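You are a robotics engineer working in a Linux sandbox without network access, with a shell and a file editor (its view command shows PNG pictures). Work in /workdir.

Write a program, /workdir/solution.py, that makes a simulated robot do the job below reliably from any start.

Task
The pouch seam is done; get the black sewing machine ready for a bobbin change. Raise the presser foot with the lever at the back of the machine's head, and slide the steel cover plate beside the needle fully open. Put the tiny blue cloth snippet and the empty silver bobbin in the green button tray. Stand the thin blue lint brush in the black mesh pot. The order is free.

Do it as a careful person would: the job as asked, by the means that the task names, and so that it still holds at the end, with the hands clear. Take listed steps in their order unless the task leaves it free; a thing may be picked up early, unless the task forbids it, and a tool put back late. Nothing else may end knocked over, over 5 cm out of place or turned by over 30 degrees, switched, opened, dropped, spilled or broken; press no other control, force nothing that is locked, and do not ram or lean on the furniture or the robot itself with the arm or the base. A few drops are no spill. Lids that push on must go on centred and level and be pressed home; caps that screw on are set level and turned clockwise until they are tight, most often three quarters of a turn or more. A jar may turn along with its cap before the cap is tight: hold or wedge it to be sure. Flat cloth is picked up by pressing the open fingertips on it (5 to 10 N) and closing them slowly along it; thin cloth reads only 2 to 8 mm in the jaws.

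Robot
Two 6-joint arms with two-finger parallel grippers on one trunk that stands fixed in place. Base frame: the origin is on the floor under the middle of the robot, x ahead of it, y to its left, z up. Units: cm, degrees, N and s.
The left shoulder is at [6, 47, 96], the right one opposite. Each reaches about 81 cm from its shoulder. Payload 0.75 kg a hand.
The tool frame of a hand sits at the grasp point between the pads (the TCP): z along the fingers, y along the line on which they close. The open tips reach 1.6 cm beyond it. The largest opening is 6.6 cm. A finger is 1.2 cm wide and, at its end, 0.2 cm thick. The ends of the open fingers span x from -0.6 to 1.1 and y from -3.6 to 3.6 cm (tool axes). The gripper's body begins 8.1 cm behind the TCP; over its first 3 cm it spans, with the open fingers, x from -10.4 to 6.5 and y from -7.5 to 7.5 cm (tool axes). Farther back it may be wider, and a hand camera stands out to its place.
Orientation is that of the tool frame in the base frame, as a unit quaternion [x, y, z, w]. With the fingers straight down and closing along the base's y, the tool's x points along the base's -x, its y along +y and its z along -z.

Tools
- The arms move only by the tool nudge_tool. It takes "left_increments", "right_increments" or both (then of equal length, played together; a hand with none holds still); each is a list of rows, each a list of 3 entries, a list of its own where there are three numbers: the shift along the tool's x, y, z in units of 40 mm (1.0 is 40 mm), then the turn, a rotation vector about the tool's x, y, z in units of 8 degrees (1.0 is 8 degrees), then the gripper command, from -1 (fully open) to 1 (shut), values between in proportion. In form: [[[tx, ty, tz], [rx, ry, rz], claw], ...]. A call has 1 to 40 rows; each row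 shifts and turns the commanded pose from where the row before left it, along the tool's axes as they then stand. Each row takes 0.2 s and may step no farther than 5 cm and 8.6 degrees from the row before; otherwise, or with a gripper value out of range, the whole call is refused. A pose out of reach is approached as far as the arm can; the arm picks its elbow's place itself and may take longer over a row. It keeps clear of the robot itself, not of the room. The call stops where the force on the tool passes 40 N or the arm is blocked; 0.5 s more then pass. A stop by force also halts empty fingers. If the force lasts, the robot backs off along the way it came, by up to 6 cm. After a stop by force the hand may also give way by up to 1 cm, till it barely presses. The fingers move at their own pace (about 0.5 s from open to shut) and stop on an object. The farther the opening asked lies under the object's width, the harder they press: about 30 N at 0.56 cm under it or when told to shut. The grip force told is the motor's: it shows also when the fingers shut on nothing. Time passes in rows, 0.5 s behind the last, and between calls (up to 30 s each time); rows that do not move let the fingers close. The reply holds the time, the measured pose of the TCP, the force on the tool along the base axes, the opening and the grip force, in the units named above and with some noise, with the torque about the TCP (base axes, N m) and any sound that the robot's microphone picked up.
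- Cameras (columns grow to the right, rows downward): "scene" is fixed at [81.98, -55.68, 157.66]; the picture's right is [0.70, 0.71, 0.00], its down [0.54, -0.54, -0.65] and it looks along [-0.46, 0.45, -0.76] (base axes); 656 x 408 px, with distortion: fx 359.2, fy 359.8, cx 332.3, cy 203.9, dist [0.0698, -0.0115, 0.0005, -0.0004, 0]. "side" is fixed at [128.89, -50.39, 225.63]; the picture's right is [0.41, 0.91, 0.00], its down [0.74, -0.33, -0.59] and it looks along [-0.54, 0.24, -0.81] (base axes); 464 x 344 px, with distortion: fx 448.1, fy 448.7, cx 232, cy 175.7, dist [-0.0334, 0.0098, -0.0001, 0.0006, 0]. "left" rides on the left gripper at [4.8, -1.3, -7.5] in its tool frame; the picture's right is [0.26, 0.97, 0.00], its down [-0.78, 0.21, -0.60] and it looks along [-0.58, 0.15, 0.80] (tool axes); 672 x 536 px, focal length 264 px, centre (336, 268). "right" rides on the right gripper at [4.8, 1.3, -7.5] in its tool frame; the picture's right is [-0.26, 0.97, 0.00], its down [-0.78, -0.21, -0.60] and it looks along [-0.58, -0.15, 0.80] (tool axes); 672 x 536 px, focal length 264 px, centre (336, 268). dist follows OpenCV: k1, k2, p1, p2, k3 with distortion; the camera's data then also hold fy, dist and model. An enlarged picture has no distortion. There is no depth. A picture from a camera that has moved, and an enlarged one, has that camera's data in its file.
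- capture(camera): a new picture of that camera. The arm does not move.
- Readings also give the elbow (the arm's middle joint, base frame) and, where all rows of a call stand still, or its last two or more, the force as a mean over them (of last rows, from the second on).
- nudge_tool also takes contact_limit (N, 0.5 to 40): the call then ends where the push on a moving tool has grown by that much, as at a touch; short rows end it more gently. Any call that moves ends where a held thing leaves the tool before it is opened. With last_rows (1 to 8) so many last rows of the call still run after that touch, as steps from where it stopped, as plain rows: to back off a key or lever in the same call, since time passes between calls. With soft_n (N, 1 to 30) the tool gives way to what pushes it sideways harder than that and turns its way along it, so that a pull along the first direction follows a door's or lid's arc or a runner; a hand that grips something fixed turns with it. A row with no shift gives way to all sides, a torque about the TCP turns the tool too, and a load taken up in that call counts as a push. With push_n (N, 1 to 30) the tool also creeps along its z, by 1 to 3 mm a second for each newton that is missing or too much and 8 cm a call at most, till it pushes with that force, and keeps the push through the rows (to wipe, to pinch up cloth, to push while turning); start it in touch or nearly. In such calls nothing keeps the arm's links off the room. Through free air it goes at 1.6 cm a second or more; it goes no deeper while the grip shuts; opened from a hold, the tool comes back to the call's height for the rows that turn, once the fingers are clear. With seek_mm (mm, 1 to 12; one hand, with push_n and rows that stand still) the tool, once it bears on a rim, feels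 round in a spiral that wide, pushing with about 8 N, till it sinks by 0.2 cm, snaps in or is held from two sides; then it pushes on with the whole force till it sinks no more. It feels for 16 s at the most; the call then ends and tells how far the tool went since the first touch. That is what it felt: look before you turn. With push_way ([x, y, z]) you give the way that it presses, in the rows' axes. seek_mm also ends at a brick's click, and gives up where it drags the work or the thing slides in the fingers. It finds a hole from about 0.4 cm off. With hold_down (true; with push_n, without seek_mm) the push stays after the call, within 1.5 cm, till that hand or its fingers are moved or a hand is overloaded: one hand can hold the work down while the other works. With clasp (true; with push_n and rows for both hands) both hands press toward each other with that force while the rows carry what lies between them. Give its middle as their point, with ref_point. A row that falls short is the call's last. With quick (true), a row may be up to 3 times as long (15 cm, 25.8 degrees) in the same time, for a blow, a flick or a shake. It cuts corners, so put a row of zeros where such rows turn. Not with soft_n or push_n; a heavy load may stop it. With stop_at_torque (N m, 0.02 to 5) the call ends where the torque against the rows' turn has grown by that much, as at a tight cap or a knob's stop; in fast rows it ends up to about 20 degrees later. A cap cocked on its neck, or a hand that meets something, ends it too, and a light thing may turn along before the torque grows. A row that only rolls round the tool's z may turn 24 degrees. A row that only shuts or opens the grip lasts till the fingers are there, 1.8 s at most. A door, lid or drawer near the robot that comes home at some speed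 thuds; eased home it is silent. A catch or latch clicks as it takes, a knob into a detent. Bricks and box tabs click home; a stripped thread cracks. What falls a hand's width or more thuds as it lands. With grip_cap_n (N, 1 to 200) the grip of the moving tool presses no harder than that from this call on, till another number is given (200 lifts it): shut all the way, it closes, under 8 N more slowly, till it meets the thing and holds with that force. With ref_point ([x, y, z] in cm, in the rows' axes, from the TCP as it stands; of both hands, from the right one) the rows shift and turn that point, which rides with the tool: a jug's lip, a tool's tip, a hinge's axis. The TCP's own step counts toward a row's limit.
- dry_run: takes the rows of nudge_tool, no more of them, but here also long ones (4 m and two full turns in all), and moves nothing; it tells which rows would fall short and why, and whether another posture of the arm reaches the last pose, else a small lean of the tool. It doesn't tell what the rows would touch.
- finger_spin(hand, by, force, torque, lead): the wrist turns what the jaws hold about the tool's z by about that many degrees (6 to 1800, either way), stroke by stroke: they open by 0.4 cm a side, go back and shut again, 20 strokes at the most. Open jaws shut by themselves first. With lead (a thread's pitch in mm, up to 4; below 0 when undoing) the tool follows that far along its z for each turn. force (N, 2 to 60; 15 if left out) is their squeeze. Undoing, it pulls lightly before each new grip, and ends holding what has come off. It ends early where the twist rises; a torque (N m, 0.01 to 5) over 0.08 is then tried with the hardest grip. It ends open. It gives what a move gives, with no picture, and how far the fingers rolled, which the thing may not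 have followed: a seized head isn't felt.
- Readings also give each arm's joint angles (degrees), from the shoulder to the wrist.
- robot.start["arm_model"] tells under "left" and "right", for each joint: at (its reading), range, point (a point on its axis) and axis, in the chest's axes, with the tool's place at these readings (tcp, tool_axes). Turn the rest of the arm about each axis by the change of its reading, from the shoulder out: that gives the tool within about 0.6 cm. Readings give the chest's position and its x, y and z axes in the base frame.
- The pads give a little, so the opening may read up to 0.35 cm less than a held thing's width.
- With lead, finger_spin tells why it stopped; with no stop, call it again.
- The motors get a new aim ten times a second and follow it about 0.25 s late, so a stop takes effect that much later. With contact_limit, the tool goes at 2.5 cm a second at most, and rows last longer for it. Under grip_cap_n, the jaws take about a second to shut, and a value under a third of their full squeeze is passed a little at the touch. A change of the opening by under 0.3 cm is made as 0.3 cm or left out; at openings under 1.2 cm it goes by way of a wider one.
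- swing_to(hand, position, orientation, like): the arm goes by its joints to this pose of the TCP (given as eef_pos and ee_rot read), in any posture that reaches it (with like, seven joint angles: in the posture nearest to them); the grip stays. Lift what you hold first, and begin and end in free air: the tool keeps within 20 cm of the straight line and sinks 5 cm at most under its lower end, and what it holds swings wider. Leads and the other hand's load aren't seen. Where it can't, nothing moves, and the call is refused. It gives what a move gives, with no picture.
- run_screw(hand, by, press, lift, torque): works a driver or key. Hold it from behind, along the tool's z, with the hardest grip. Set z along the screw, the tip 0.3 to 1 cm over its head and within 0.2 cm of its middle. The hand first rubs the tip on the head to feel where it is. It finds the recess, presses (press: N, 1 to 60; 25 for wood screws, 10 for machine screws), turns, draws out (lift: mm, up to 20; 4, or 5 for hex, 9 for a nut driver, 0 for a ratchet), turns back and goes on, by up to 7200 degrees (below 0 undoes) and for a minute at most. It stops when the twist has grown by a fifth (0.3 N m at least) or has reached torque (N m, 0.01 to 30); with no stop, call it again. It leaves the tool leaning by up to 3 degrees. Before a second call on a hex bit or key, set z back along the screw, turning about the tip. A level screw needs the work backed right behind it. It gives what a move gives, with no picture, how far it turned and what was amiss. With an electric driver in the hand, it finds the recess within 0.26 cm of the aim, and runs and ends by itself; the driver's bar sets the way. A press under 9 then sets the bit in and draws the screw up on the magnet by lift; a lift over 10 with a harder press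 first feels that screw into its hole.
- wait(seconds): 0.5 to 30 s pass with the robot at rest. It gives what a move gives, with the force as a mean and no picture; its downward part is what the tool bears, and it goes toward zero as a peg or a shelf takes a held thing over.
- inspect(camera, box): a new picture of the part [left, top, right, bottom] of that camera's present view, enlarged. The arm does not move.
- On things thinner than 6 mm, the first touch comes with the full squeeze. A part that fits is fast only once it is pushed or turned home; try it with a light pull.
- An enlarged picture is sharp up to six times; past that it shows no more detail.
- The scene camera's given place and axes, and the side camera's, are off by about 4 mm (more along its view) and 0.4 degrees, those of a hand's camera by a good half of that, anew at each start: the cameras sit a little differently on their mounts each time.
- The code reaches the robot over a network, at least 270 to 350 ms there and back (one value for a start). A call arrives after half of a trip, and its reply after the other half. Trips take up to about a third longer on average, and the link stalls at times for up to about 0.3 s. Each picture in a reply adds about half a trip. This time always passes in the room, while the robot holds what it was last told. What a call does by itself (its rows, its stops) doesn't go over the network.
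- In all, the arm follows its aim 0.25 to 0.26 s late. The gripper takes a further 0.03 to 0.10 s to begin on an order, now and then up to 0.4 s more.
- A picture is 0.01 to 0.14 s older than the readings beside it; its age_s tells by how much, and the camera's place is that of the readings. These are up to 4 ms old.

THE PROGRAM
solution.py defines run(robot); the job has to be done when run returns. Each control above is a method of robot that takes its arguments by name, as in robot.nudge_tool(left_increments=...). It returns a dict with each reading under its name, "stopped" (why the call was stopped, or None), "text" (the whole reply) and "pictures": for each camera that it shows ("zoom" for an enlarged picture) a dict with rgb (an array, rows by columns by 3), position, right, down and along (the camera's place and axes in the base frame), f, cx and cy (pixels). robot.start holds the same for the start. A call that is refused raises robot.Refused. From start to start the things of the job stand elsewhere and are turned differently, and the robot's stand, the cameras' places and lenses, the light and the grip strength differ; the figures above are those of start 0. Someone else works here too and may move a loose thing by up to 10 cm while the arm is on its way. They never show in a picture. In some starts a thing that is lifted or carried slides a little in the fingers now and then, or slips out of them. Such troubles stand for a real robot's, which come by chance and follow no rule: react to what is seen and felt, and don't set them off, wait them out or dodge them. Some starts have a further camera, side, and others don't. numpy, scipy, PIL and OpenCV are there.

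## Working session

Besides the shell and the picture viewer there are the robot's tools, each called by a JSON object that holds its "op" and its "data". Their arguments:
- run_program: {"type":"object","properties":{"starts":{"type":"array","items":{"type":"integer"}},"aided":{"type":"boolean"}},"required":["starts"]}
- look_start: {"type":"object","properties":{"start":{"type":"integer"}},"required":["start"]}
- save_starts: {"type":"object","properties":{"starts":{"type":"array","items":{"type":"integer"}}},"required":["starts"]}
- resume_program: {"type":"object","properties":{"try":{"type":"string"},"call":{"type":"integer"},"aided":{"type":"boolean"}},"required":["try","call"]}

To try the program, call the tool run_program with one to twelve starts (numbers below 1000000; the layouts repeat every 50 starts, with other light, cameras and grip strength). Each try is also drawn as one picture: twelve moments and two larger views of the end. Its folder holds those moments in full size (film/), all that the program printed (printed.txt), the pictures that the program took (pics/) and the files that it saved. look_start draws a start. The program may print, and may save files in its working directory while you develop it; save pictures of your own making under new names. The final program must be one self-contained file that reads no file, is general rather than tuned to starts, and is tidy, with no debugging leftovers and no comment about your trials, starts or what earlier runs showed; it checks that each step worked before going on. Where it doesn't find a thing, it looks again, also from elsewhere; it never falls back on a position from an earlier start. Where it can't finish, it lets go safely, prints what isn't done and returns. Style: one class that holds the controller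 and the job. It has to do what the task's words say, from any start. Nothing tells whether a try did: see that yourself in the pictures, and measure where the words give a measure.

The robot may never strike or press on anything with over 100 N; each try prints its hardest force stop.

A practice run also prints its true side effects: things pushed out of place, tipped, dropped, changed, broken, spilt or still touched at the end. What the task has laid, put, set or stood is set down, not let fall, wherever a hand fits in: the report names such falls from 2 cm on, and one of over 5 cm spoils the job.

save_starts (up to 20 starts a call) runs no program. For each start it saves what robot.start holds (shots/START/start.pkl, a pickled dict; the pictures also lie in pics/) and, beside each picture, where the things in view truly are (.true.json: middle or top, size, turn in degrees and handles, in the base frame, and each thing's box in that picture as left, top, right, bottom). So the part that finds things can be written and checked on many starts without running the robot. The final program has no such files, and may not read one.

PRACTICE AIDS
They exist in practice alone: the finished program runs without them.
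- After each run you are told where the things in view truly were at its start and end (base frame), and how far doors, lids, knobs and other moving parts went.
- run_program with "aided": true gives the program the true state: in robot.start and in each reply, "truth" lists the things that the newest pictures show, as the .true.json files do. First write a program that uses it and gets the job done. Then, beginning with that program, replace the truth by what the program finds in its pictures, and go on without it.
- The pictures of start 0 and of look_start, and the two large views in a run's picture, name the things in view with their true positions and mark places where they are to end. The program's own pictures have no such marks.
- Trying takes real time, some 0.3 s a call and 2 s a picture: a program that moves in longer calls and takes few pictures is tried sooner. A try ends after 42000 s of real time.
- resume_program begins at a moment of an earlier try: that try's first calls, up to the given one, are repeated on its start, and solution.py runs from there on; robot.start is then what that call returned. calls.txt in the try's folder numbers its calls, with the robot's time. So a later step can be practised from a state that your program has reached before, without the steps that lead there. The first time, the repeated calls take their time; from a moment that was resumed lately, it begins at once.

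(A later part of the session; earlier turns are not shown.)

{"op": "run_program", "data": {"starts": [26,27,28,29,30,31]}}

```text
start 26: the program ran to its end; ended at 449 s after 230 calls; force stops 0; side effects: none; picture: runs/037_start26/film.png
truly, at the start (base frame, cm): presser foot lever middle [39.9, 20.3, 83.9], turned to -0.0 degrees (shut 0.0, open 80.0); slide plate middle [45.0, 15.6, 75.9], slid to 0.0 (shut 0.0, open 5.2); cloth snippet middle [42.2, -2.8, 76.0], its own corners [[42.8, -3.7, 75.8], [42.5, -1.6, 75.8], [41.7, -1.5, 76.0], [41.8, -4.0, 76.2]], 100% lying open; button tray middle [52.2, -0.1, 77.1], turned -161.0 degrees; empty bobbin middle [62.2, -7.0, 76.4], turned 61.0 degrees; lint brush middle [39.3, -15.0, 76.2], turned -42.0 degrees; pen pot middle [51.5, -28.7, 80.7], turned -95.0 degrees; foot pressure screw middle [43.2, 20.4, 95.6], turned to 0.0 degrees (shut -180.0, open 180.0); thread take-up lever middle [45.0, 18.7, 92.0], slid to -0.0 (shut -3.5, open 1.2); thread tension dial middle [43.1, 17.8, 86.1], turned to 0.0 degrees (shut -120.0, open 120.0); needle bar middle [44.6, 20.1, 86.5], slid to 0.77 (shut -0.3, open 2.9); presser foot middle [43.4, 20.0, 81.6], slid to -0.0 (shut 0.0, open 1.0); pink bobbin middle [33.4, -25.0, 76.4], turned 90.0 degrees; navy thread spool middle [45.0, 41.8, 96.8], turned 90.0 degrees; table leaf middle [47.9, -15.1, 74.9], turned to -0.0 degrees (shut 0.0, open 119.0); button middle [50.1, -3.5, 76.4], turned 130.0 degrees
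truly, at the end (base frame, cm): presser foot lever middle [38.0, 20.3, 88.2], turned to 80.0 degrees (shut 0.0, open 80.0); slide plate middle [45.0, 10.5, 75.9], slid to 5.19 (shut 0.0, open 5.2); cloth snippet middle [53.1, 0.9, 77.0], its own corners [[53.8, 1.1, 77.0], [52.9, 1.1, 77.5], [52.5, 0.4, 77.6], [52.9, 1.6, 76.6]], 83% lying open; button tray middle [52.2, -0.1, 77.1], turned -161.0 degrees; empty bobbin middle [54.2, -0.1, 77.2], turned 45.0 degrees; lint brush middle [52.3, -29.3, 82.6], turned -53.0 degrees; pen pot middle [51.5, -28.7, 80.7], turned -95.0 degrees; hand crank middle [45.0, 59.8, 95.6], turned to -0.0 degrees (shut 0.0, open 360.0); pink thread spool middle [34.5, 83.0, 77.9], turned 90.0 degrees; pink bobbin middle [33.4, -25.0, 76.4], turned 90.0 degrees; bobbin winder lever middle [41.8, 46.2, 95.4], turned to 0.0 degrees (shut 0.0, open 50.0); black thread spool middle [32.9, 92.4, 77.9], turned 90.0 degrees; hand wheel middle [45.0, 51.9, 90.3], turned to -0.0 degrees (shut 0.0, open 360.0)
truly, parts that move: presser foot lever turns from 0 (shut) to 80 (open) degrees: -0 at the start, -0 to 80 on the way, 80 at the end; slide plate slides from 0 (shut) to 52 (open) mm: 0 at the start, 0 to 52 on the way, 51.9 at the end; foot pressure screw turns from -180 (shut) to 180 (open) degrees: 0 at the start, 0 to 0 on the way, 0 at the end; thread take-up lever slides from -35 (shut) to 12 (open) mm: -0 at the start, -0 to -0 on the way, -0 at the end; thread tension dial turns from -120 (shut) to 120 (open) degrees: 0 at the start, 0 to 0 on the way, 0 at the end; needle bar slides from -3 (shut) to 29 (open) mm: 7.7 at the start, 7.7 to 7.7 on the way, 7.7 at the end; presser foot slides from 0 (shut) to 10 (open) mm: -0 at the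 start, -0 to 8.3 on the way, 8.3 at the end; table leaf turns from 0 (shut) to 119 (open) degrees: -0 at the start, -0 to -0 on the way, -0 at the end
All done.

start 27: the program ran to its end; ended at 468 s after 221 calls; force stops 0; side effects: none; picture: runs/037_start27/film.png
truly, at the start (base frame, cm): presser foot lever middle [34.9, 25.3, 83.9], turned to -0.0 degrees (shut 0.0, open 80.0); slide plate middle [40.0, 20.6, 75.9], slid to 0.0 (shut 0.0, open 5.2); cloth snippet middle [37.2, 2.2, 76.0], its own corners [[37.8, 1.3, 75.8], [37.5, 3.4, 75.8], [36.7, 3.5, 76.0], [36.8, 1.0, 76.2]], 100% lying open; button tray middle [53.5, -7.9, 77.1], turned -92.0 degrees; empty bobbin middle [57.1, -26.4, 76.4], turned 61.0 degrees; lint brush middle [32.1, -14.4, 76.2], turned -33.0 degrees; pen pot middle [49.5, -28.4, 80.7], turned 97.0 degrees; foot pressure screw middle [38.2, 25.4, 95.6], turned to 0.0 degrees (shut -180.0, open 180.0); thread take-up lever middle [40.0, 23.7, 92.0], slid to -0.0 (shut -3.5, open 1.2); thread tension dial middle [38.1, 22.8, 86.1], turned to 0.0 degrees (shut -120.0, open 120.0); needle bar middle [39.6, 25.1, 86.5], slid to 0.77 (shut -0.3, open 2.9); presser foot middle [38.4, 25.0, 81.6], slid to -0.0 (shut 0.0, open 1.0); navy thread spool middle [40.0, 46.8, 96.8], turned 90.0 degrees; table leaf middle [42.9, -10.1, 74.9], turned to -0.0 degrees (shut 0.0, open 119.0); bobbin winder lever middle [36.8, 51.2, 95.4], turned to 0.0 degrees (shut 0.0, open 50.0); winder spindle middle [41.2, 50.8, 95.0], turned to 0.0 degrees (shut 0.0, open 360.0)
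truly, at the end (base frame, cm): presser foot lever middle [33.0, 25.3, 88.2], turned to 80.0 degrees (shut 0.0, open 80.0); slide plate middle [40.0, 15.4, 75.9], slid to 5.2 (shut 0.0, open 5.2); cloth snippet middle [54.5, -9.1, 76.6], its own corners [[54.9, -9.6, 76.3], [54.3, -9.5, 76.6], [54.3, -8.8, 77.1], [55.3, -8.6, 76.7]], 68% lying open; button tray middle [53.5, -7.9, 77.1], turned -92.0 degrees; empty bobbin middle [55.9, -7.5, 77.1], turned -68.0 degrees; lint brush middle [50.2, -28.6, 83.7], turned -146.0 degrees; pen pot middle [49.5, -28.4, 80.7], turned 97.0 degrees; hand crank middle [40.0, 64.8, 95.6], turned to -0.0 degrees (shut 0.0, open 360.0); bobbin winder lever middle [36.8, 51.2, 95.4], turned to 0.0 degrees (shut 0.0, open 50.0); hand wheel middle [40.0, 56.9, 90.3], turned to -0.0 degrees (shut 0.0, open 360.0); winder spindle middle [41.2, 50.8, 95.0], turned to 0.0 degrees (shut 0.0, open 360.0); navy thread spool middle [40.0, 46.8, 96.8], turned 90.0 degrees; pink thread spool middle [29.5, 88.0, 77.9], turned 90.0 degrees; pink bobbin middle [34.0, -29.0, 76.4], turned 90.0 degrees; black thread spool middle [27.9, 97.4, 77.9], turned 90.0 degrees; white thread spool middle [32.2, 94.4, 77.9], turned 90.0 degrees
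truly, parts that move: presser foot lever turns from 0 (shut) to 80 (open) degrees: -0 at the start, -0 to 80 on the way, 80 at the end; slide plate slides from 0 (shut) to 52 (open) mm: 0 at the start, 0 to 52 on the way, 52 at the end; foot pressure screw turns from -180 (shut) to 180 (open) degrees: 0 at the start, 0 to 0 on the way, 0 at the end; thread take-up lever slides from -35 (shut) to 12 (open) mm: -0 at the start, -0 to -0 on the way, -0 at the end; thread tension dial turns from -120 (shut) to 120 (open) degrees: 0 at the start, 0 to 0 on the way, 0 at the end; needle bar slides from -3 (shut) to 29 (open) mm: 7.7 at the start, 7.7 to 7.7 on the way, 7.7 at the end; presser foot slides from 0 (shut) to 10 (open) mm: -0 at the start, -0 to 8.3 on the way, 8.3 at the end; table leaf turns from 0 (shut) to 119 (open) degrees: -0 at the start, -0 to -0 on the way, -0 at the end
All done.

start 28: the program ran to its end; ended at 458 s after 226 calls; force stops 0; side effects: none; picture: runs/037_start28/film.png
truly, at the start (base frame, cm): presser foot lever middle [34.9, 20.3, 83.9], turned to -0.0 degrees (shut 0.0, open 80.0); slide plate middle [40.0, 15.6, 75.9], slid to 0.0 (shut 0.0, open 5.2); cloth snippet middle [37.2, -2.9, 76.0], its own corners [[37.8, -3.7, 75.8], [37.5, -1.6, 75.8], [36.7, -1.5, 76.0], [36.8, -4.0, 76.2]], 100% lying open; button tray middle [53.0, -0.8, 77.1], turned 172.0 degrees; empty bobbin middle [48.2, -11.1, 76.4], turned 119.0 degrees; lint brush middle [32.5, -18.4, 76.2], turned 79.0 degrees; pen pot middle [41.9, -28.3, 80.7], turned -160.0 degrees; foot pressure screw middle [38.2, 20.4, 95.6], turned to 0.0 degrees (shut -180.0, open 180.0); thread take-up lever middle [40.0, 18.7, 92.0], slid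 to -0.0 (shut -3.5, open 1.2); thread tension dial middle [38.1, 17.8, 86.1], turned to 0.0 degrees (shut -120.0, open 120.0); needle bar middle [39.6, 20.1, 86.5], slid to 0.77 (shut -0.3, open 2.9); presser foot middle [38.4, 20.0, 81.6], slid to -0.0 (shut 0.0, open 1.0); navy thread spool middle [40.0, 41.8, 96.8], turned 90.0 degrees; bobbin winder lever middle [36.9, 46.2, 95.4], turned to 0.0 degrees (shut 0.0, open 50.0); winder spindle middle [41.2, 45.8, 95.0], turned to 0.0 degrees (shut 0.0, open 360.0); pink bobbin middle [27.9, -25.0, 76.4], turned 90.0 degrees
truly, at the end (base frame, cm): presser foot lever middle [33.0, 20.3, 88.2], turned to 80.0 degrees (shut 0.0, open 80.0); slide plate middle [40.0, 10.4, 75.9], slid to 5.2 (shut 0.0, open 5.2); cloth snippet middle [53.0, -0.4, 77.0], its own corners [[53.2, 0.0, 77.1], [53.0, 0.2, 76.7], [52.3, -0.2, 76.3], [53.4, -1.0, 76.7]], 59% lying open; button tray middle [53.0, -0.8, 77.1], turned 172.0 degrees; empty bobbin middle [54.4, 1.5, 77.2], turned 165.0 degrees; lint brush middle [41.5, -27.3, 82.6], turned 127.0 degrees; pen pot middle [41.9, -28.3, 80.7], turned -160.0 degrees; hand crank middle [40.0, 59.8, 95.6], turned to -0.0 degrees (shut 0.0, open 360.0); bobbin winder lever middle [36.9, 46.2, 95.4], turned to 0.0 degrees (shut 0.0, open 50.0); pink thread spool middle [29.5, 83.0, 77.9], turned 90.0 degrees; hand wheel middle [40.0, 51.9, 90.3], turned to -0.0 degrees (shut 0.0, open 360.0); winder spindle middle [41.2, 45.8, 95.0], turned to 0.0 degrees (shut 0.0, open 360.0); black thread spool middle [27.9, 92.4, 77.9], turned 90.0 degrees; pink bobbin middle [27.9, -25.0, 76.4], turned 90.0 degrees; white thread spool middle [32.2, 89.4, 77.9], turned 90.0 degrees; navy thread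 spool middle [40.0, 41.8, 96.8], turned 90.0 degrees
truly, parts that move: presser foot lever turns from 0 (shut) to 80 (open) degrees: -0 at the start, -0 to 80 on the way, 80 at the end; slide plate slides from 0 (shut) to 52 (open) mm: 0 at the start, 0 to 52 on the way, 52 at the end; foot pressure screw turns from -180 (shut) to 180 (open) degrees: 0 at the start, 0 to 0 on the way, 0 at the end; thread take-up lever slides from -35 (shut) to 12 (open) mm: -0 at the start, -0 to -0 on the way, -0 at the end; thread tension dial turns from -120 (shut) to 120 (open) degrees: 0 at the start, 0 to 0 on the way, 0 at the end; needle bar slides from -3 (shut) to 29 (open) mm: 7.7 at the start, 7.7 to 7.7 on the way, 7.7 at the end; presser foot slides from 0 (shut) to 10 (open) mm: -0 at the start, -0 to 8.3 on the way, 8.3 at the end; bobbin winder lever turns from 0 (shut) to 50 (open) degrees: 0 at the start, 0 to 0 on the way, 0 at the end
All done.

start 29: the program ran to its end; ended at 411 s after 199 calls; force stops 0; side effects: none; picture: runs/037_start29/film.png
truly, at the start (base frame, cm): presser foot lever middle [34.9, 20.3, 83.9], turned to -0.0 degrees (shut 0.0, open 80.0); slide plate middle [40.0, 15.6, 75.9], slid to 0.0 (shut 0.0, open 5.2); cloth snippet middle [37.2, -2.9, 76.0], its own corners [[37.8, -3.7, 75.8], [37.5, -1.6, 75.8], [36.7, -1.5, 76.0], [36.8, -4.0, 76.2]], 100% lying open; button tray middle [46.4, -2.3, 77.1], turned -169.0 degrees; empty bobbin middle [50.0, -12.0, 76.4], turned 109.0 degrees; lint brush middle [33.6, -18.5, 76.2], turned 18.0 degrees; pen pot middle [56.4, -25.6, 80.7], turned 160.0 degrees; foot pressure screw middle [38.2, 20.4, 95.6], turned to 0.0 degrees (shut -180.0, open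 180.0); thread take-up lever middle [40.0, 18.7, 92.0], slid to -0.0 (shut -3.5, open 1.2); thread tension dial middle [38.1, 17.8, 86.1], turned to 0.0 degrees (shut -120.0, open 120.0); needle bar middle [39.6, 20.1, 86.5], slid to 0.77 (shut -0.3, open 2.9); presser foot middle [38.4, 20.0, 81.6], slid to -0.0 (shut 0.0, open 1.0); navy thread spool middle [40.0, 41.8, 96.8], turned 90.0 degrees; bobbin winder lever middle [36.9, 46.2, 95.4], turned to 0.0 degrees (shut 0.0, open 50.0); winder spindle middle [41.2, 45.8, 95.0], turned to 0.0 degrees (shut 0.0, open 360.0); button middle [43.9, -5.4, 76.4], turned 122.0 degrees
truly, at the end (base frame, cm): presser foot lever middle [33.0, 20.3, 88.2], turned to 80.0 degrees (shut 0.0, open 80.0); slide plate middle [40.0, 10.4, 75.9], slid to 5.18 (shut 0.0, open 5.2); cloth snippet middle [46.4, -2.8, 77.0], its own corners [[46.7, -2.5, 77.1], [46.4, -2.2, 76.7], [45.7, -2.6, 76.4], [46.5, -3.3, 76.5]], 56% lying open; button tray middle [46.4, -2.3, 77.1], turned -169.0 degrees; empty bobbin middle [48.6, -1.9, 77.1], turned 120.0 degrees; lint brush middle [56.8, -25.8, 83.7], turned -93.0 degrees; pen pot middle [56.4, -25.6, 80.7], turned 159.0 degrees; hand crank middle [40.0, 59.8, 95.6], turned to -0.0 degrees (shut 0.0, open 360.0); bobbin winder lever middle [36.9, 46.2, 95.4], turned to 0.0 degrees (shut 0.0, open 50.0); hand wheel middle [40.0, 51.9, 90.3], turned to -0.0 degrees (shut 0.0, open 360.0); pink bobbin middle [34.0, -29.2, 76.4], turned 90.0 degrees; winder spindle middle [41.2, 45.8, 95.0], turned to 0.0 degrees (shut 0.0, open 360.0); black thread spool middle [27.9, 92.4, 77.9], turned 90.0 degrees; white thread spool middle [32.2, 89.4, 77.9], turned 90.0 degrees; navy thread spool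 middle [40.0, 41.8, 96.8], turned 90.0 degrees
truly, parts that move: presser foot lever turns from 0 (shut) to 80 (open) degrees: -0 at the start, -0 to 80 on the way, 80 at the end; slide plate slides from 0 (shut) to 52 (open) mm: 0 at the start, 0 to 52 on the way, 51.8 at the end; foot pressure screw turns from -180 (shut) to 180 (open) degrees: 0 at the start, 0 to 0 on the way, 0 at the end; thread take-up lever slides from -35 (shut) to 12 (open) mm: -0 at the start, -0 to -0 on the way, -0 at the end; thread tension dial turns from -120 (shut) to 120 (open) degrees: 0 at the start, 0 to 0 on the way, 0 at the end; needle bar slides from -3 (shut) to 29 (open) mm: 7.7 at the start, 7.7 to 7.7 on the way, 7.7 at the end; presser foot slides from 0 (shut) to 10 (open) mm: -0 at the start, -0 to 8.3 on the way, 8.3 at the end; bobbin winder lever turns from 0 (shut) to 50 (open) degrees: 0 at the start, 0 to 0 on the way, 0 at the end
All done.

start 30: the program ran to its end; ended at 444 s after 222 calls; force stops 0; side effects: none; picture: runs/037_start30/film.png
truly, at the start (base frame, cm): presser foot lever middle [34.9, 25.3, 83.9], turned to -0.0 degrees (shut 0.0, open 80.0); slide plate middle [40.0, 20.6, 75.9], slid to 0.0 (shut 0.0, open 5.2); cloth snippet middle [37.2, 2.2, 76.0], its own corners [[37.8, 1.3, 75.8], [37.5, 3.4, 75.8], [36.7, 3.5, 76.0], [36.8, 1.0, 76.2]], 100% lying open; button tray middle [55.9, 2.4, 77.1], turned 93.0 degrees; empty bobbin middle [55.2, -8.9, 76.4], turned 82.0 degrees; lint brush middle [33.8, -16.5, 76.2], turned -104.0 degrees; pen pot middle [42.8, -18.8, 80.7], turned -5.0 degrees; foot pressure screw middle [38.2, 25.4, 95.6], turned to 0.0 degrees (shut -180.0, open 180.0); thread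 take-up lever middle [40.0, 23.7, 92.0], slid to -0.0 (shut -3.5, open 1.2); thread tension dial middle [38.1, 22.8, 86.1], turned to 0.0 degrees (shut -120.0, open 120.0); needle bar middle [39.6, 25.1, 86.5], slid to 0.77 (shut -0.3, open 2.9); presser foot middle [38.4, 25.0, 81.6], slid to -0.0 (shut 0.0, open 1.0); navy thread spool middle [40.0, 46.8, 96.8], turned 90.0 degrees; pink bobbin middle [28.9, -20.0, 76.4], turned 90.0 degrees; bobbin winder lever middle [36.8, 51.2, 95.4], turned to 0.0 degrees (shut 0.0, open 50.0); winder spindle middle [41.2, 50.8, 95.0], turned to 0.0 degrees (shut 0.0, open 360.0)
truly, at the end (base frame, cm): presser foot lever middle [33.0, 25.3, 88.2], turned to 80.0 degrees (shut 0.0, open 80.0); slide plate middle [40.0, 15.4, 75.9], slid to 5.2 (shut 0.0, open 5.2); cloth snippet middle [55.2, 2.9, 76.6], its own corners [[55.5, 2.7, 77.1], [54.5, 3.4, 77.0], [54.6, 3.8, 76.2], [56.1, 2.8, 76.3]], 54% lying open; button tray middle [55.9, 2.4, 77.1], turned 93.0 degrees; empty bobbin middle [53.8, 1.2, 77.1], turned 77.0 degrees; lint brush middle [42.8, -19.2, 83.7], turned 109.0 degrees; pen pot middle [42.8, -18.8, 80.7], turned -5.0 degrees; hand crank middle [40.0, 64.8, 95.6], turned to -0.0 degrees (shut 0.0, open 360.0); bobbin winder lever middle [36.8, 51.2, 95.4], turned to 0.0 degrees (shut 0.0, open 50.0); hand wheel middle [40.0, 56.9, 90.3], turned to -0.0 degrees (shut 0.0, open 360.0); winder spindle middle [41.2, 50.8, 95.0], turned to 0.0 degrees (shut 0.0, open 360.0); navy thread spool middle [40.0, 46.8, 96.8], turned 90.0 degrees; pink thread spool middle [29.5, 88.0, 77.9], turned 90.0 degrees
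truly, parts that move: presser foot lever turns from 0 (shut) to 80 (open) degrees: -0 at the start, -0 to 80 on the way, 80 at the end; slide plate slides from 0 (shut) to 52 (open) mm: 0 at the start, 0 to 52 on the way, 52 at the end; foot pressure screw turns from -180 (shut) to 180 (open) degrees: 0 at the start, 0 to 0 on the way, 0 at the end; thread take-up lever slides from -35 (shut) to 12 (open) mm: -0 at the start, -0 to -0 on the way, -0 at the end; thread tension dial turns from -120 (shut) to 120 (open) degrees: 0 at the start, 0 to 0 on the way, 0 at the end; needle bar slides from -3 (shut) to 29 (open) mm: 7.7 at the start, 7.7 to 7.7 on the way, 7.7 at the end; presser foot slides from 0 (shut) to 10 (open) mm: -0 at the start, -0 to 8.3 on the way, 8.3 at the end; bobbin winder lever turns from 0 (shut) to 50 (open) degrees: 0 at the start, 0 to 0 on the way, 0 at the end
All done.

start 31: the program ran to its end; ended at 530 s after 253 calls; force stops 0; side effects: none; picture: runs/037_start31/film.png
truly, at the start (base frame, cm): presser foot lever middle [39.9, 15.3, 83.9], turned to -0.0 degrees (shut 0.0, open 80.0); slide plate middle [45.0, 10.6, 75.9], slid to 0.0 (shut 0.0, open 5.2); cloth snippet middle [42.3, -7.8, 76.0], its own corners [[42.8, -8.7, 75.8], [42.5, -6.6, 75.8], [41.7, -6.5, 76.0], [41.8, -9.0, 76.2]], 100% lying open; button tray middle [56.6, -4.0, 77.2], turned -92.0 degrees; empty bobbin middle [53.6, -31.3, 76.4], turned -92.0 degrees; lint brush middle [56.8, -21.4, 76.2], turned -5.0 degrees; pen pot middle [61.3, -39.1, 80.7], turned -179.0 degrees; foot pressure screw middle [43.2, 15.4, 95.6], turned to 0.0 degrees (shut -180.0, open 180.0); thread take-up lever middle [45.0, 13.7, 92.0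], slid to -0.0 (shut -3.5, open 1.2); thread tension dial middle [43.1, 12.8, 86.1], turned to 0.0 degrees (shut -120.0, open 120.0); needle bar middle [44.6, 15.1, 86.5], slid to 0.77 (shut -0.3, open 2.9); presser foot middle [43.4, 15.0, 81.6], slid to -0.0 (shut 0.0, open 1.0); navy thread spool middle [45.0, 36.8, 96.8], turned 90.0 degrees; bobbin winder lever middle [41.8, 41.2, 95.4], turned to 0.0 degrees (shut 0.0, open 50.0); table leaf middle [47.9, -20.1, 74.9], turned to -0.0 degrees (shut 0.0, open 119.0); winder spindle middle [46.2, 40.8, 95.0], turned to 0.0 degrees (shut 0.0, open 360.0)
truly, at the end (base frame, cm): presser foot lever middle [38.0, 15.3, 88.2], turned to 80.0 degrees (shut 0.0, open 80.0); slide plate middle [45.0, 5.5, 75.9], slid to 5.12 (shut 0.0, open 5.2); cloth snippet middle [58.5, -2.7, 76.9], its own corners [[58.9, -2.5, 76.7], [58.6, -2.2, 76.5], [57.8, -2.2, 76.3], [58.3, -3.5, 76.7]], 65% lying open; button tray middle [56.6, -4.0, 77.2], turned -92.0 degrees; empty bobbin middle [55.5, -5.1, 77.2], turned -120.0 degrees; lint brush middle [62.7, -40.8, 83.5], turned -51.0 degrees; pen pot middle [61.3, -39.1, 80.7], turned -179.0 degrees; pink bobbin middle [39.0, -39.2, 76.4], turned 90.0 degrees; hand crank middle [45.0, 54.8, 95.6], turned to -0.0 degrees (shut 0.0, open 360.0)
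truly, parts that move: presser foot lever turns from 0 (shut) to 80 (open) degrees: -0 at the start, -0 to 80 on the way, 80 at the end; slide plate slides from 0 (shut) to 52 (open) mm: 0 at the start, 0 to 52 on the way, 51.2 at the end; foot pressure screw turns from -180 (shut) to 180 (open) degrees: 0 at the start, 0 to 0 on the way, 0 at the end; thread take-up lever slides from -35 (shut) to 12 (open) mm: -0 at the start, -0 to -0 on the way, -0 at the end; thread tension dial turns from -120 (shut) to 120 (open) degrees: 0 at the start, 0 to 0 on the way, 0 at the end; needle bar slides from -3 (shut) to 29 (open) mm: 7.7 at the start, 7.7 to 7.7 on the way, 7.7 at the end; presser foot slides from 0 (shut) to 10 (open) mm: -0 at the start, -0 to 8.3 on the way, 8.3 at the end; bobbin winder lever turns from 0 (shut) to 50 (open) degrees: 0 at the start, 0 to 0 on the way, 0 at the end
All done.
```

{"op": "run_program", "data": {"starts": [32,33,34,35,36,37]}}

```text
start 32: the program ran to its end; ended at 790 s after 362 calls; force stops 0; side effects: none; picture: runs/038_start32/film.png
truly, at the start (base frame, cm): presser foot lever middle [34.9, 20.3, 83.9], turned to -0.0 degrees (shut 0.0, open 80.0); slide plate middle [40.0, 15.6, 75.9], slid to 0.0 (shut 0.0, open 5.2); cloth snippet middle [37.2, -2.9, 76.0], its own corners [[37.8, -3.7, 75.8], [37.5, -1.6, 75.8], [36.7, -1.5, 76.0], [36.8, -4.0, 76.2]], 100% lying open; button tray middle [44.2, 1.0, 77.1], turned 74.0 degrees; empty bobbin middle [59.7, -11.5, 76.4], turned -68.0 degrees; lint brush middle [37.9, -19.6, 76.2], turned 42.0 degrees; pen pot middle [55.0, -20.9, 80.7], turned 20.0 degrees; foot pressure screw middle [38.2, 20.4, 95.6], turned to 0.0 degrees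 (shut -180.0, open 180.0); thread take-up lever middle [40.0, 18.7, 92.0], slid to -0.0 (shut -3.5, open 1.2); needle bar middle [39.6, 20.1, 86.5], slid to 0.77 (shut -0.3, open 2.9); thread tension dial middle [38.1, 17.8, 86.1], turned to 0.0 degrees (shut -120.0, open 120.0); presser foot middle [38.4, 20.0, 81.6], slid to -0.0 (shut 0.0, open 1.0); navy thread spool middle [40.0, 41.8, 96.8], turned 90.0 degrees; bobbin winder lever middle [36.9, 46.2, 95.4], turned to 0.0 degrees (shut 0.0, open 50.0); winder spindle middle [41.2, 45.8, 95.0], turned to 0.0 degrees (shut 0.0, open 360.0); button middle [40.8, -1.0, 76.4], turned -69.0 degrees
truly, at the end (base frame, cm): presser foot lever middle [33.0, 20.3, 88.2], turned to 80.0 degrees (shut 0.0, open 80.0); slide plate middle [40.0, 10.4, 75.9], slid to 5.18 (shut 0.0, open 5.2); cloth snippet middle [43.6, 3.0, 76.7], its own corners [[43.4, 3.5, 76.4], [43.8, 3.5, 76.6], [43.8, 3.3, 77.5], [42.7, 2.7, 76.9]], 68% lying open; button tray middle [45.6, 0.8, 77.1], turned 71.0 degrees; empty bobbin middle [46.3, 1.7, 77.5], turned -114.0 degrees; lint brush middle [55.2, -19.8, 82.6], turned 93.0 degrees; pen pot middle [55.0, -20.9, 80.7], turned 20.0 degrees; hand crank middle [40.0, 59.8, 95.6], turned to -0.0 degrees (shut 0.0, open 360.0); bobbin winder lever middle [36.9, 46.2, 95.4], turned to 0.0 degrees (shut 0.0, open 50.0); pink thread spool middle [29.5, 83.0, 77.9], turned 90.0 degrees; hand wheel middle [40.0, 51.9, 90.3], turned to -0.0 degrees (shut 0.0, open 360.0); pink bobbin middle [34.0, -29.0, 76.4], turned 90.0 degrees; black thread spool middle [27.9, 92.4, 77.9], turned 90.0 degrees; winder spindle middle [41.2, 45.8, 95.0], turned to 0.0 degrees (shut 0.0, open 360.0); white thread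 spool middle [32.2, 89.4, 77.9], turned 90.0 degrees; navy thread spool middle [40.0, 41.8, 96.8], turned 90.0 degrees
truly, parts that move: presser foot lever turns from 0 (shut) to 80 (open) degrees: -0 at the start, -0 to 80 on the way, 80 at the end; slide plate slides from 0 (shut) to 52 (open) mm: 0 at the start, 0 to 52 on the way, 51.8 at the end; foot pressure screw turns from -180 (shut) to 180 (open) degrees: 0 at the start, 0 to 0 on the way, 0 at the end; thread take-up lever slides from -35 (shut) to 12 (open) mm: -0 at the start, -0 to -0 on the way, -0 at the end; needle bar slides from -3 (shut) to 29 (open) mm: 7.7 at the start, 7.7 to 7.7 on the way, 7.7 at the end; thread tension dial turns from -120 (shut) to 120 (open) degrees: 0 at the start, 0 to 0 on the way, 0 at the end; presser foot slides from 0 (shut) to 10 (open) mm: -0 at the start, -0 to 8.3 on the way, 8.3 at the end; bobbin winder lever turns from 0 (shut) to 50 (open) degrees: 0 at the start, 0 to 0 on the way, 0 at the end
Not done: put the empty bobbin in the tray

start 33: the program ran to its end; ended at 419 s after 199 calls; force stops 0; side effects: none; picture: runs/038_start33/film.png
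truly, at the start (base frame, cm): presser foot lever middle [34.9, 20.3, 83.9], turned to -0.0 degrees (shut 0.0, open 80.0); slide plate middle [40.0, 15.6, 75.9], slid to 0.0 (shut 0.0, open 5.2); cloth snippet middle [37.2, -2.8, 76.0], its own corners [[37.8, -3.7, 75.8], [37.5, -1.6, 75.8], [36.7, -1.5, 76.0], [36.8, -4.0, 76.2]], 100% lying open; button tray middle [55.3, 1.7, 77.2], turned -100.0 degrees; empty bobbin middle [56.3, -14.3, 76.4], turned 117.0 degrees; lint brush middle [41.4, -21.4, 76.2], turned 164.0 degrees; pen pot middle [56.7, -22.2, 80.7], turned -19.0 degrees; foot pressure screw middle [38.2, 20.4, 95.6], turned to 0.0 degrees (shut -180.0, open 180.0); thread take-up lever middle [40.0, 18.7, 92.0], slid to -0.0 (shut -3.5, open 1.2); thread tension dial middle [38.1, 17.8, 86.1], turned to 0.0 degrees (shut -120.0, open 120.0); needle bar middle [39.6, 20.1, 86.5], slid to 0.77 (shut -0.3, open 2.9); presser foot middle [38.4, 20.0, 81.6], slid to -0.0 (shut 0.0, open 1.0); navy thread spool middle [40.0, 41.8, 96.8], turned 90.0 degrees; pink bobbin middle [30.5, -25.0, 76.4], turned 90.0 degrees; table leaf middle [42.9, -15.1, 74.9], turned to -0.0 degrees (shut 0.0, open 119.0); bobbin winder lever middle [36.8, 46.2, 95.4], turned to 0.0 degrees (shut 0.0, open 50.0)
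truly, at the end (base frame, cm): presser foot lever middle [33.0, 20.3, 88.2], turned to 80.0 degrees (shut 0.0, open 80.0); slide plate middle [40.0, 10.4, 75.9], slid to 5.19 (shut 0.0, open 5.2); cloth snippet middle [57.3, 5.1, 76.8], its own corners [[57.0, 4.4, 76.4], [57.5, 5.6, 76.5], [58.2, 5.9, 77.0], [56.3, 5.0, 76.8]], 81% lying open; button tray middle [55.3, 1.7, 77.2], turned -100.0 degrees; empty bobbin middle [54.8, 0.3, 77.2], turned -147.0 degrees; lint brush middle [56.4, -22.5, 83.7], turned 97.0 degrees; pen pot middle [56.7, -22.2, 80.7], turned -19.0 degrees; hand crank middle [40.0, 59.8, 95.6], turned to -0.0 degrees (shut 0.0, open 360.0); bobbin winder lever middle [36.8, 46.2, 95.4], turned to 0.0 degrees (shut 0.0, open 50.0); pink thread spool middle [29.5, 83.0, 77.9], turned 90.0 degrees; hand wheel middle [40.0, 51.9, 90.3], turned to -0.0 degrees (shut 0.0, open 360.0); black thread spool middle [27.9, 92.4, 77.9], turned 90.0 degrees; winder spindle middle [41.2, 45.8, 95.0], turned to 0.0 degrees (shut 0.0, open 360.0); pink bobbin middle [30.5, -25.0, 76.4], turned 90.0 degrees; white thread spool middle [32.2, 89.4, 77.9], turned 90.0 degrees; navy thread spool middle [40.0, 41.8, 96.8], turned 90.0 degrees
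truly, parts that move: presser foot lever turns from 0 (shut) to 80 (open) degrees: -0 at the start, -0 to 80 on the way, 80 at the end; slide plate slides from 0 (shut) to 52 (open) mm: 0 at the start, 0 to 52 on the way, 51.9 at the end; foot pressure screw turns from -180 (shut) to 180 (open) degrees: 0 at the start, 0 to 0 on the way, 0 at the end; thread take-up lever slides from -35 (shut) to 12 (open) mm: -0 at the start, -0 to -0 on the way, -0 at the end; thread tension dial turns from -120 (shut) to 120 (open) degrees: 0 at the start, 0 to 0 on the way, 0 at the end; needle bar slides from -3 (shut) to 29 (open) mm: 7.7 at the start, 7.7 to 7.7 on the way, 7.7 at the end; presser foot slides from 0 (shut) to 10 (open) mm: -0 at the start, -0 to 8.3 on the way, 8.3 at the end; table leaf turns from 0 (shut) to 119 (open) degrees: -0 at the start, -0 to -0 on the way, -0 at the end
All done.

start 34: the program ran to its end; ended at 426 s after 195 calls; force stops 0; side effects: none; picture: runs/038_start34/film.png
truly, at the start (base frame, cm): presser foot lever middle [39.9, 15.3, 83.9], turned to -0.0 degrees (shut 0.0, open 80.0); slide plate middle [45.0, 10.6, 75.9], slid to 0.0 (shut 0.0, open 5.2); cloth snippet middle [42.2, -7.9, 76.0], its own corners [[42.8, -8.7, 75.8], [42.5, -6.6, 75.8], [41.7, -6.5, 76.0], [41.8, -9.0, 76.2]], 100% lying open; button tray middle [55.1, -16.2, 77.1], turned -93.0 degrees; empty bobbin middle [50.8, -24.6, 76.4], turned 84.0 degrees; lint brush middle [34.3, -17.6, 76.2], turned 132.0 degrees; pen pot middle [48.3, -37.0, 80.7], turned 168.0 degrees; foot pressure screw middle [43.2, 15.4, 95.6], turned to 0.0 degrees (shut -180.0, open 180.0); thread take-up lever middle [45.0, 13.7, 92.0],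 slid to -0.0 (shut -3.5, open 1.2); thread tension dial middle [43.1, 12.8, 86.1], turned to 0.0 degrees (shut -120.0, open 120.0); needle bar middle [44.6, 15.1, 86.5], slid to 0.77 (shut -0.3, open 2.9); pink bobbin middle [39.0, -33.4, 76.4], turned 90.0 degrees; presser foot middle [43.4, 15.0, 81.6], slid to -0.0 (shut 0.0, open 1.0); table leaf middle [47.9, -20.1, 74.9], turned to -0.0 degrees (shut 0.0, open 119.0); button middle [52.1, -18.2, 76.4], turned -24.0 degrees; button middle [52.3, -15.3, 76.4], turned -61.0 degrees
truly, at the end (base frame, cm): presser foot lever middle [38.0, 15.3, 88.2], turned to 80.0 degrees (shut 0.0, open 80.0); slide plate middle [45.0, 5.4, 75.9], slid to 5.18 (shut 0.0, open 5.2); cloth snippet middle [53.2, -16.4, 76.6], its own corners [[53.3, -16.8, 77.1], [53.2, -15.9, 77.0], [53.1, -15.4, 76.4], [53.9, -16.9, 76.2]], 50% lying open; button tray middle [55.1, -16.2, 77.1], turned -93.0 degrees; empty bobbin middle [56.2, -16.2, 77.1], turned 75.0 degrees; lint brush middle [48.3, -37.6, 83.7], turned -78.0 degrees; pen pot middle [48.3, -37.0, 80.7], turned 168.0 degrees; hand crank middle [45.0, 54.8, 95.6], turned to -0.0 degrees (shut 0.0, open 360.0); pink bobbin middle [39.0, -33.4, 76.4], turned 90.0 degrees; black thread spool middle [32.9, 87.4, 77.9], turned 90.0 degrees; white thread spool middle [37.2, 84.4, 77.9], turned 90.0 degrees
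truly, parts that move: presser foot lever turns from 0 (shut) to 80 (open) degrees: -0 at the start, -0 to 80 on the way, 80 at the end; slide plate slides from 0 (shut) to 52 (open) mm: 0 at the start, 0 to 52 on the way, 51.8 at the end; foot pressure screw turns from -180 (shut) to 180 (open) degrees: 0 at the start, 0 to 0 on the way, 0 at the end; thread take-up lever slides from -35 (shut) to 12 (open) mm: -0 at the start, -0 to -0 on the way, -0 at the end; thread tension dial turns from -120 (shut) to 120 (open) degrees: 0 at the start, 0 to 0 on the way, 0 at the end; needle bar slides from -3 (shut) to 29 (open) mm: 7.7 at the start, 7.7 to 7.7 on the way, 7.7 at the end; presser foot slides from 0 (shut) to 10 (open) mm: -0 at the start, -0 to 8.3 on the way, 8.3 at the end; table leaf turns from 0 (shut) to 119 (open) degrees: -0 at the start, -0 to -0 on the way, -0 at the end
All done.

start 35: the program ran to its end; ended at 430 s after 204 calls; force stops 1, the hardest at 40 N; side effects: none; picture: runs/038_start35/film.png
truly, at the start (base frame, cm): presser foot lever middle [39.9, 15.3, 83.9], turned to -0.0 degrees (shut 0.0, open 80.0); slide plate middle [45.0, 10.6, 75.9], slid to 0.0 (shut 0.0, open 5.2); cloth snippet middle [42.2, -7.9, 76.0], its own corners [[42.8, -8.7, 75.8], [42.5, -6.6, 75.8], [41.7, -6.5, 76.0], [41.8, -9.0, 76.2]], 100% lying open; button tray middle [56.0, -5.1, 77.1], turned 40.0 degrees; empty bobbin middle [51.0, -25.9, 76.4], turned 17.0 degrees; lint brush middle [36.8, -17.0, 76.2], turned 159.0 degrees; pen pot middle [50.7, -37.1, 80.7], turned -32.0 degrees; foot pressure screw middle [43.2, 15.4, 95.6], turned to 0.0 degrees (shut -180.0, open 180.0); thread take-up lever middle [45.0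, 13.7, 92.0], slid to -0.0 (shut -3.5, open 1.2); thread tension dial middle [43.1, 12.8, 86.1], turned to 0.0 degrees (shut -120.0, open 120.0); needle bar middle [44.6, 15.1, 86.5], slid to 0.77 (shut -0.3, open 2.9); presser foot middle [43.4, 15.0, 81.6], slid to -0.0 (shut 0.0, open 1.0); navy thread spool middle [45.0, 36.8, 96.8], turned 90.0 degrees; pink bobbin middle [39.0, -34.9, 76.4], turned 90.0 degrees; table leaf middle [47.9, -20.1, 74.9], turned to -0.0 degrees (shut 0.0, open 119.0); bobbin winder lever middle [41.9, 41.2, 95.4], turned to 0.0 degrees (shut 0.0, open 50.0)
truly, at the end (base frame, cm): presser foot lever middle [38.0, 15.3, 88.2], turned to 80.0 degrees (shut 0.0, open 80.0); slide plate middle [45.0, 5.5, 75.9], slid to 5.13 (shut 0.0, open 5.2); cloth snippet middle [55.6, -5.2, 76.8], its own corners [[55.3, -4.6, 76.3], [55.7, -5.9, 76.6], [55.6, -6.4, 77.3], [56.4, -4.6, 76.4]], 77% lying open; button tray middle [56.0, -5.1, 77.1], turned 40.0 degrees; empty bobbin middle [57.7, -3.7, 77.2], turned 113.0 degrees; lint brush middle [51.1, -37.1, 83.7], turned 76.0 degrees; pen pot middle [50.7, -37.1, 80.7], turned -32.0 degrees; pink bobbin middle [39.0, -34.9, 76.4], turned 90.0 degrees; hand crank middle [45.0, 54.8, 95.6], turned to -0.0 degrees (shut 0.0, open 360.0); black thread spool middle [32.9, 87.4, 77.9], turned 90.0 degrees; white thread spool middle [37.2, 84.4, 77.9], turned 90.0 degrees; bobbin winder lever middle [41.9, 41.2, 95.4], turned to 0.0 degrees (shut 0.0, open 50.0)
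truly, parts that move: presser foot lever turns from 0 (shut) to 80 (open) degrees: -0 at the start, -0 to 80 on the way, 80 at the end; slide plate slides from 0 (shut) to 52 (open) mm: 0 at the start, 0 to 52 on the way, 51.3 at the end; foot pressure screw turns from -180 (shut) to 180 (open) degrees: 0 at the start, 0 to 0 on the way, 0 at the end; thread take-up lever slides from -35 (shut) to 12 (open) mm: -0 at the start, -0 to -0 on the way, -0 at the end; thread tension dial turns from -120 (shut) to 120 (open) degrees: 0 at the start, 0 to 0 on the way, 0 at the end; needle bar slides from -3 (shut) to 29 (open) mm: 7.7 at the start, 7.7 to 7.7 on the way, 7.7 at the end; presser foot slides from 0 (shut) to 10 (open) mm: -0 at the start, -0 to 8.3 on the way, 8.3 at the end; table leaf turns from 0 (shut) to 119 (open) degrees: -0 at the start, -0 to -0 on the way, -0 at the end
All done.

start 36: the program ran to its end; ended at 414 s after 202 calls; force stops 0; side effects: none; picture: runs/038_start36/film.png
truly, at the start (base frame, cm): presser foot lever middle [34.9, 20.3, 83.9], turned to -0.0 degrees (shut 0.0, open 80.0); slide plate middle [40.0, 15.6, 75.9], slid to 0.0 (shut 0.0, open 5.2); cloth snippet middle [37.2, -2.9, 76.0], its own corners [[37.8, -3.7, 75.8], [37.5, -1.6, 75.8], [36.7, -1.5, 76.0], [36.8, -4.0, 76.2]], 100% lying open; button tray middle [55.9, 1.5, 77.2], turned 6.0 degrees; empty bobbin middle [45.4, -4.1, 76.4], turned 74.0 degrees; lint brush middle [50.6, -10.4, 76.2], turned -179.0 degrees; pen pot middle [37.6, -33.8, 80.7], turned 88.0 degrees; foot pressure screw middle [38.2, 20.4, 95.6], turned to 0.0 degrees (shut -180.0, open 180.0); thread take-up lever middle [40.0, 18.7, 92.0], slid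 to -0.0 (shut -3.5, open 1.2); thread tension dial middle [38.1, 17.8, 86.1], turned to 0.0 degrees (shut -120.0, open 120.0); needle bar middle [39.6, 20.1, 86.5], slid to 0.77 (shut -0.3, open 2.9); presser foot middle [38.4, 20.0, 81.6], slid to -0.0 (shut 0.0, open 1.0); navy thread spool middle [40.0, 41.8, 96.8], turned 90.0 degrees; bobbin winder lever middle [36.9, 46.2, 95.4], turned to 0.0 degrees (shut 0.0, open 50.0); winder spindle middle [41.2, 45.8, 95.0], turned to 0.0 degrees (shut 0.0, open 360.0); pink bobbin middle [31.2, -25.0, 76.4], turned 90.0 degrees
truly, at the end (base frame, cm): presser foot lever middle [33.0, 20.3, 88.2], turned to 80.0 degrees (shut 0.0, open 80.0); slide plate middle [40.0, 10.4, 75.9], slid to 5.2 (shut 0.0, open 5.2); cloth snippet middle [57.2, 3.0, 76.7], its own corners [[57.3, 2.8, 77.3], [57.0, 3.5, 77.1], [57.0, 3.9, 76.3], [57.9, 2.9, 76.3]], 59% lying open; button tray middle [55.9, 1.5, 77.2], turned 6.0 degrees; empty bobbin middle [54.6, 1.5, 77.2], turned 96.0 degrees; lint brush middle [38.3, -34.6, 83.7], turned 113.0 degrees; pen pot middle [37.6, -33.8, 80.7], turned 88.0 degrees; hand crank middle [40.0, 59.8, 95.6], turned to -0.0 degrees (shut 0.0, open 360.0); bobbin winder lever middle [36.9, 46.2, 95.4], turned to 0.0 degrees (shut 0.0, open 50.0); pink thread spool middle [29.5, 83.0, 77.9], turned 90.0 degrees; hand wheel middle [40.0, 51.9, 90.3], turned to -0.0 degrees (shut 0.0, open 360.0); black thread spool middle [27.9, 92.4, 77.9], turned 90.0 degrees; winder spindle middle [41.2, 45.8, 95.0], turned to 0.0 degrees (shut 0.0, open 360.0); pink bobbin middle [31.2, -25.0, 76.4], turned 90.0 degrees; white thread spool middle [32.2, 89.4, 77.9], turned 90.0 degrees; navy thread spool middle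 [40.0, 41.8, 96.8], turned 90.0 degrees
truly, parts that move: presser foot lever turns from 0 (shut) to 80 (open) degrees: -0 at the start, -0 to 80 on the way, 80 at the end; slide plate slides from 0 (shut) to 52 (open) mm: 0 at the start, 0 to 52 on the way, 52 at the end; foot pressure screw turns from -180 (shut) to 180 (open) degrees: 0 at the start, 0 to 0 on the way, 0 at the end; thread take-up lever slides from -35 (shut) to 12 (open) mm: -0 at the start, -0 to -0 on the way, -0 at the end; thread tension dial turns from -120 (shut) to 120 (open) degrees: 0 at the start, 0 to 0 on the way, 0 at the end; needle bar slides from -3 (shut) to 29 (open) mm: 7.7 at the start, 7.7 to 7.7 on the way, 7.7 at the end; presser foot slides from 0 (shut) to 10 (open) mm: -0 at the start, -0 to 8.3 on the way, 8.3 at the end; bobbin winder lever turns from 0 (shut) to 50 (open) degrees: 0 at the start, 0 to 0 on the way, 0 at the end
All done.

start 37: the program ran to its end; ended at 418 s after 195 calls; force stops 0; side effects: none; picture: runs/038_start37/film.png
truly, at the start (base frame, cm): presser foot lever middle [39.9, 15.3, 83.9], turned to -0.0 degrees (shut 0.0, open 80.0); slide plate middle [45.0, 10.6, 75.9], slid to 0.0 (shut 0.0, open 5.2); cloth snippet middle [42.2, -7.9, 76.0], its own corners [[42.8, -8.7, 75.8], [42.5, -6.6, 75.8], [41.7, -6.5, 76.0], [41.8, -9.0, 76.2]], 100% lying open; button tray middle [55.3, -3.5, 77.1], turned -48.0 degrees; empty bobbin middle [45.6, -15.9, 76.4], turned 106.0 degrees; lint brush middle [38.7, -14.2, 76.2], turned 107.0 degrees; pen pot middle [54.4, -23.6, 80.7], turned 51.0 degrees; foot pressure screw middle [43.2, 15.4, 95.6], turned to 0.0 degrees (shut -180.0, open 180.0); thread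 take-up lever middle [45.0, 13.7, 92.0], slid to -0.0 (shut -3.5, open 1.2); thread tension dial middle [43.1, 12.8, 86.1], turned to 0.0 degrees (shut -120.0, open 120.0); needle bar middle [44.6, 15.1, 86.5], slid to 0.77 (shut -0.3, open 2.9); pink bobbin middle [34.1, -30.0, 76.4], turned 90.0 degrees; presser foot middle [43.4, 15.0, 81.6], slid to -0.0 (shut 0.0, open 1.0); table leaf middle [47.9, -20.1, 74.9], turned to -0.0 degrees (shut 0.0, open 119.0); navy thread spool middle [45.0, 36.8, 96.8], turned 90.0 degrees; button middle [51.0, -3.1, 76.4], turned -53.0 degrees
truly, at the end (base frame, cm): presser foot lever middle [38.0, 15.3, 88.2], turned to 80.0 degrees (shut 0.0, open 80.0); slide plate middle [45.0, 5.5, 75.9], slid to 5.08 (shut 0.0, open 5.2); cloth snippet middle [55.6, -3.1, 76.7], its own corners [[55.6, -3.2, 77.2], [55.5, -2.7, 77.1], [55.4, -2.3, 76.3], [56.3, -3.2, 76.3]], 36% lying open; button tray middle [55.3, -3.5, 77.1], turned -48.0 degrees; empty bobbin middle [56.8, -2.3, 77.2], turned -162.0 degrees; lint brush middle [59.8, -24.3, 83.7], turned -55.0 degrees; pen pot middle [59.5, -24.5, 80.7], turned 50.0 degrees; hand crank middle [45.0, 54.8, 95.6], turned to -0.0 degrees (shut 0.0, open 360.0); pink thread spool middle [34.5, 78.0, 77.9], turned 90.0 degrees; pink bobbin middle [34.1, -30.0, 76.4], turned 90.0 degrees; black thread spool middle [32.9, 87.4, 77.9], turned 90.0 degrees; white thread spool middle [37.2, 84.4, 77.9], turned 90.0 degrees
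truly, parts that move: presser foot lever turns from 0 (shut) to 80 (open) degrees: -0 at the start, -0 to 80 on the way, 80 at the end; slide plate slides from 0 (shut) to 52 (open) mm: 0 at the start, 0 to 52 on the way, 50.8 at the end; foot pressure screw turns from -180 (shut) to 180 (open) degrees: 0 at the start, 0 to 0 on the way, 0 at the end; thread take-up lever slides from -35 (shut) to 12 (open) mm: -0 at the start, -0 to -0 on the way, -0 at the end; thread tension dial turns from -120 (shut) to 120 (open) degrees: 0 at the start, 0 to 0 on the way, 0 at the end; needle bar slides from -3 (shut) to 29 (open) mm: 7.7 at the start, 7.7 to 7.7 on the way, 7.7 at the end; presser foot slides from 0 (shut) to 10 (open) mm: -0 at the start, -0 to 8.3 on the way, 8.3 at the end; table leaf turns from 0 (shut) to 119 (open) degrees: -0 at the start, -0 to -0 on the way, -0 at the end
All done.
```

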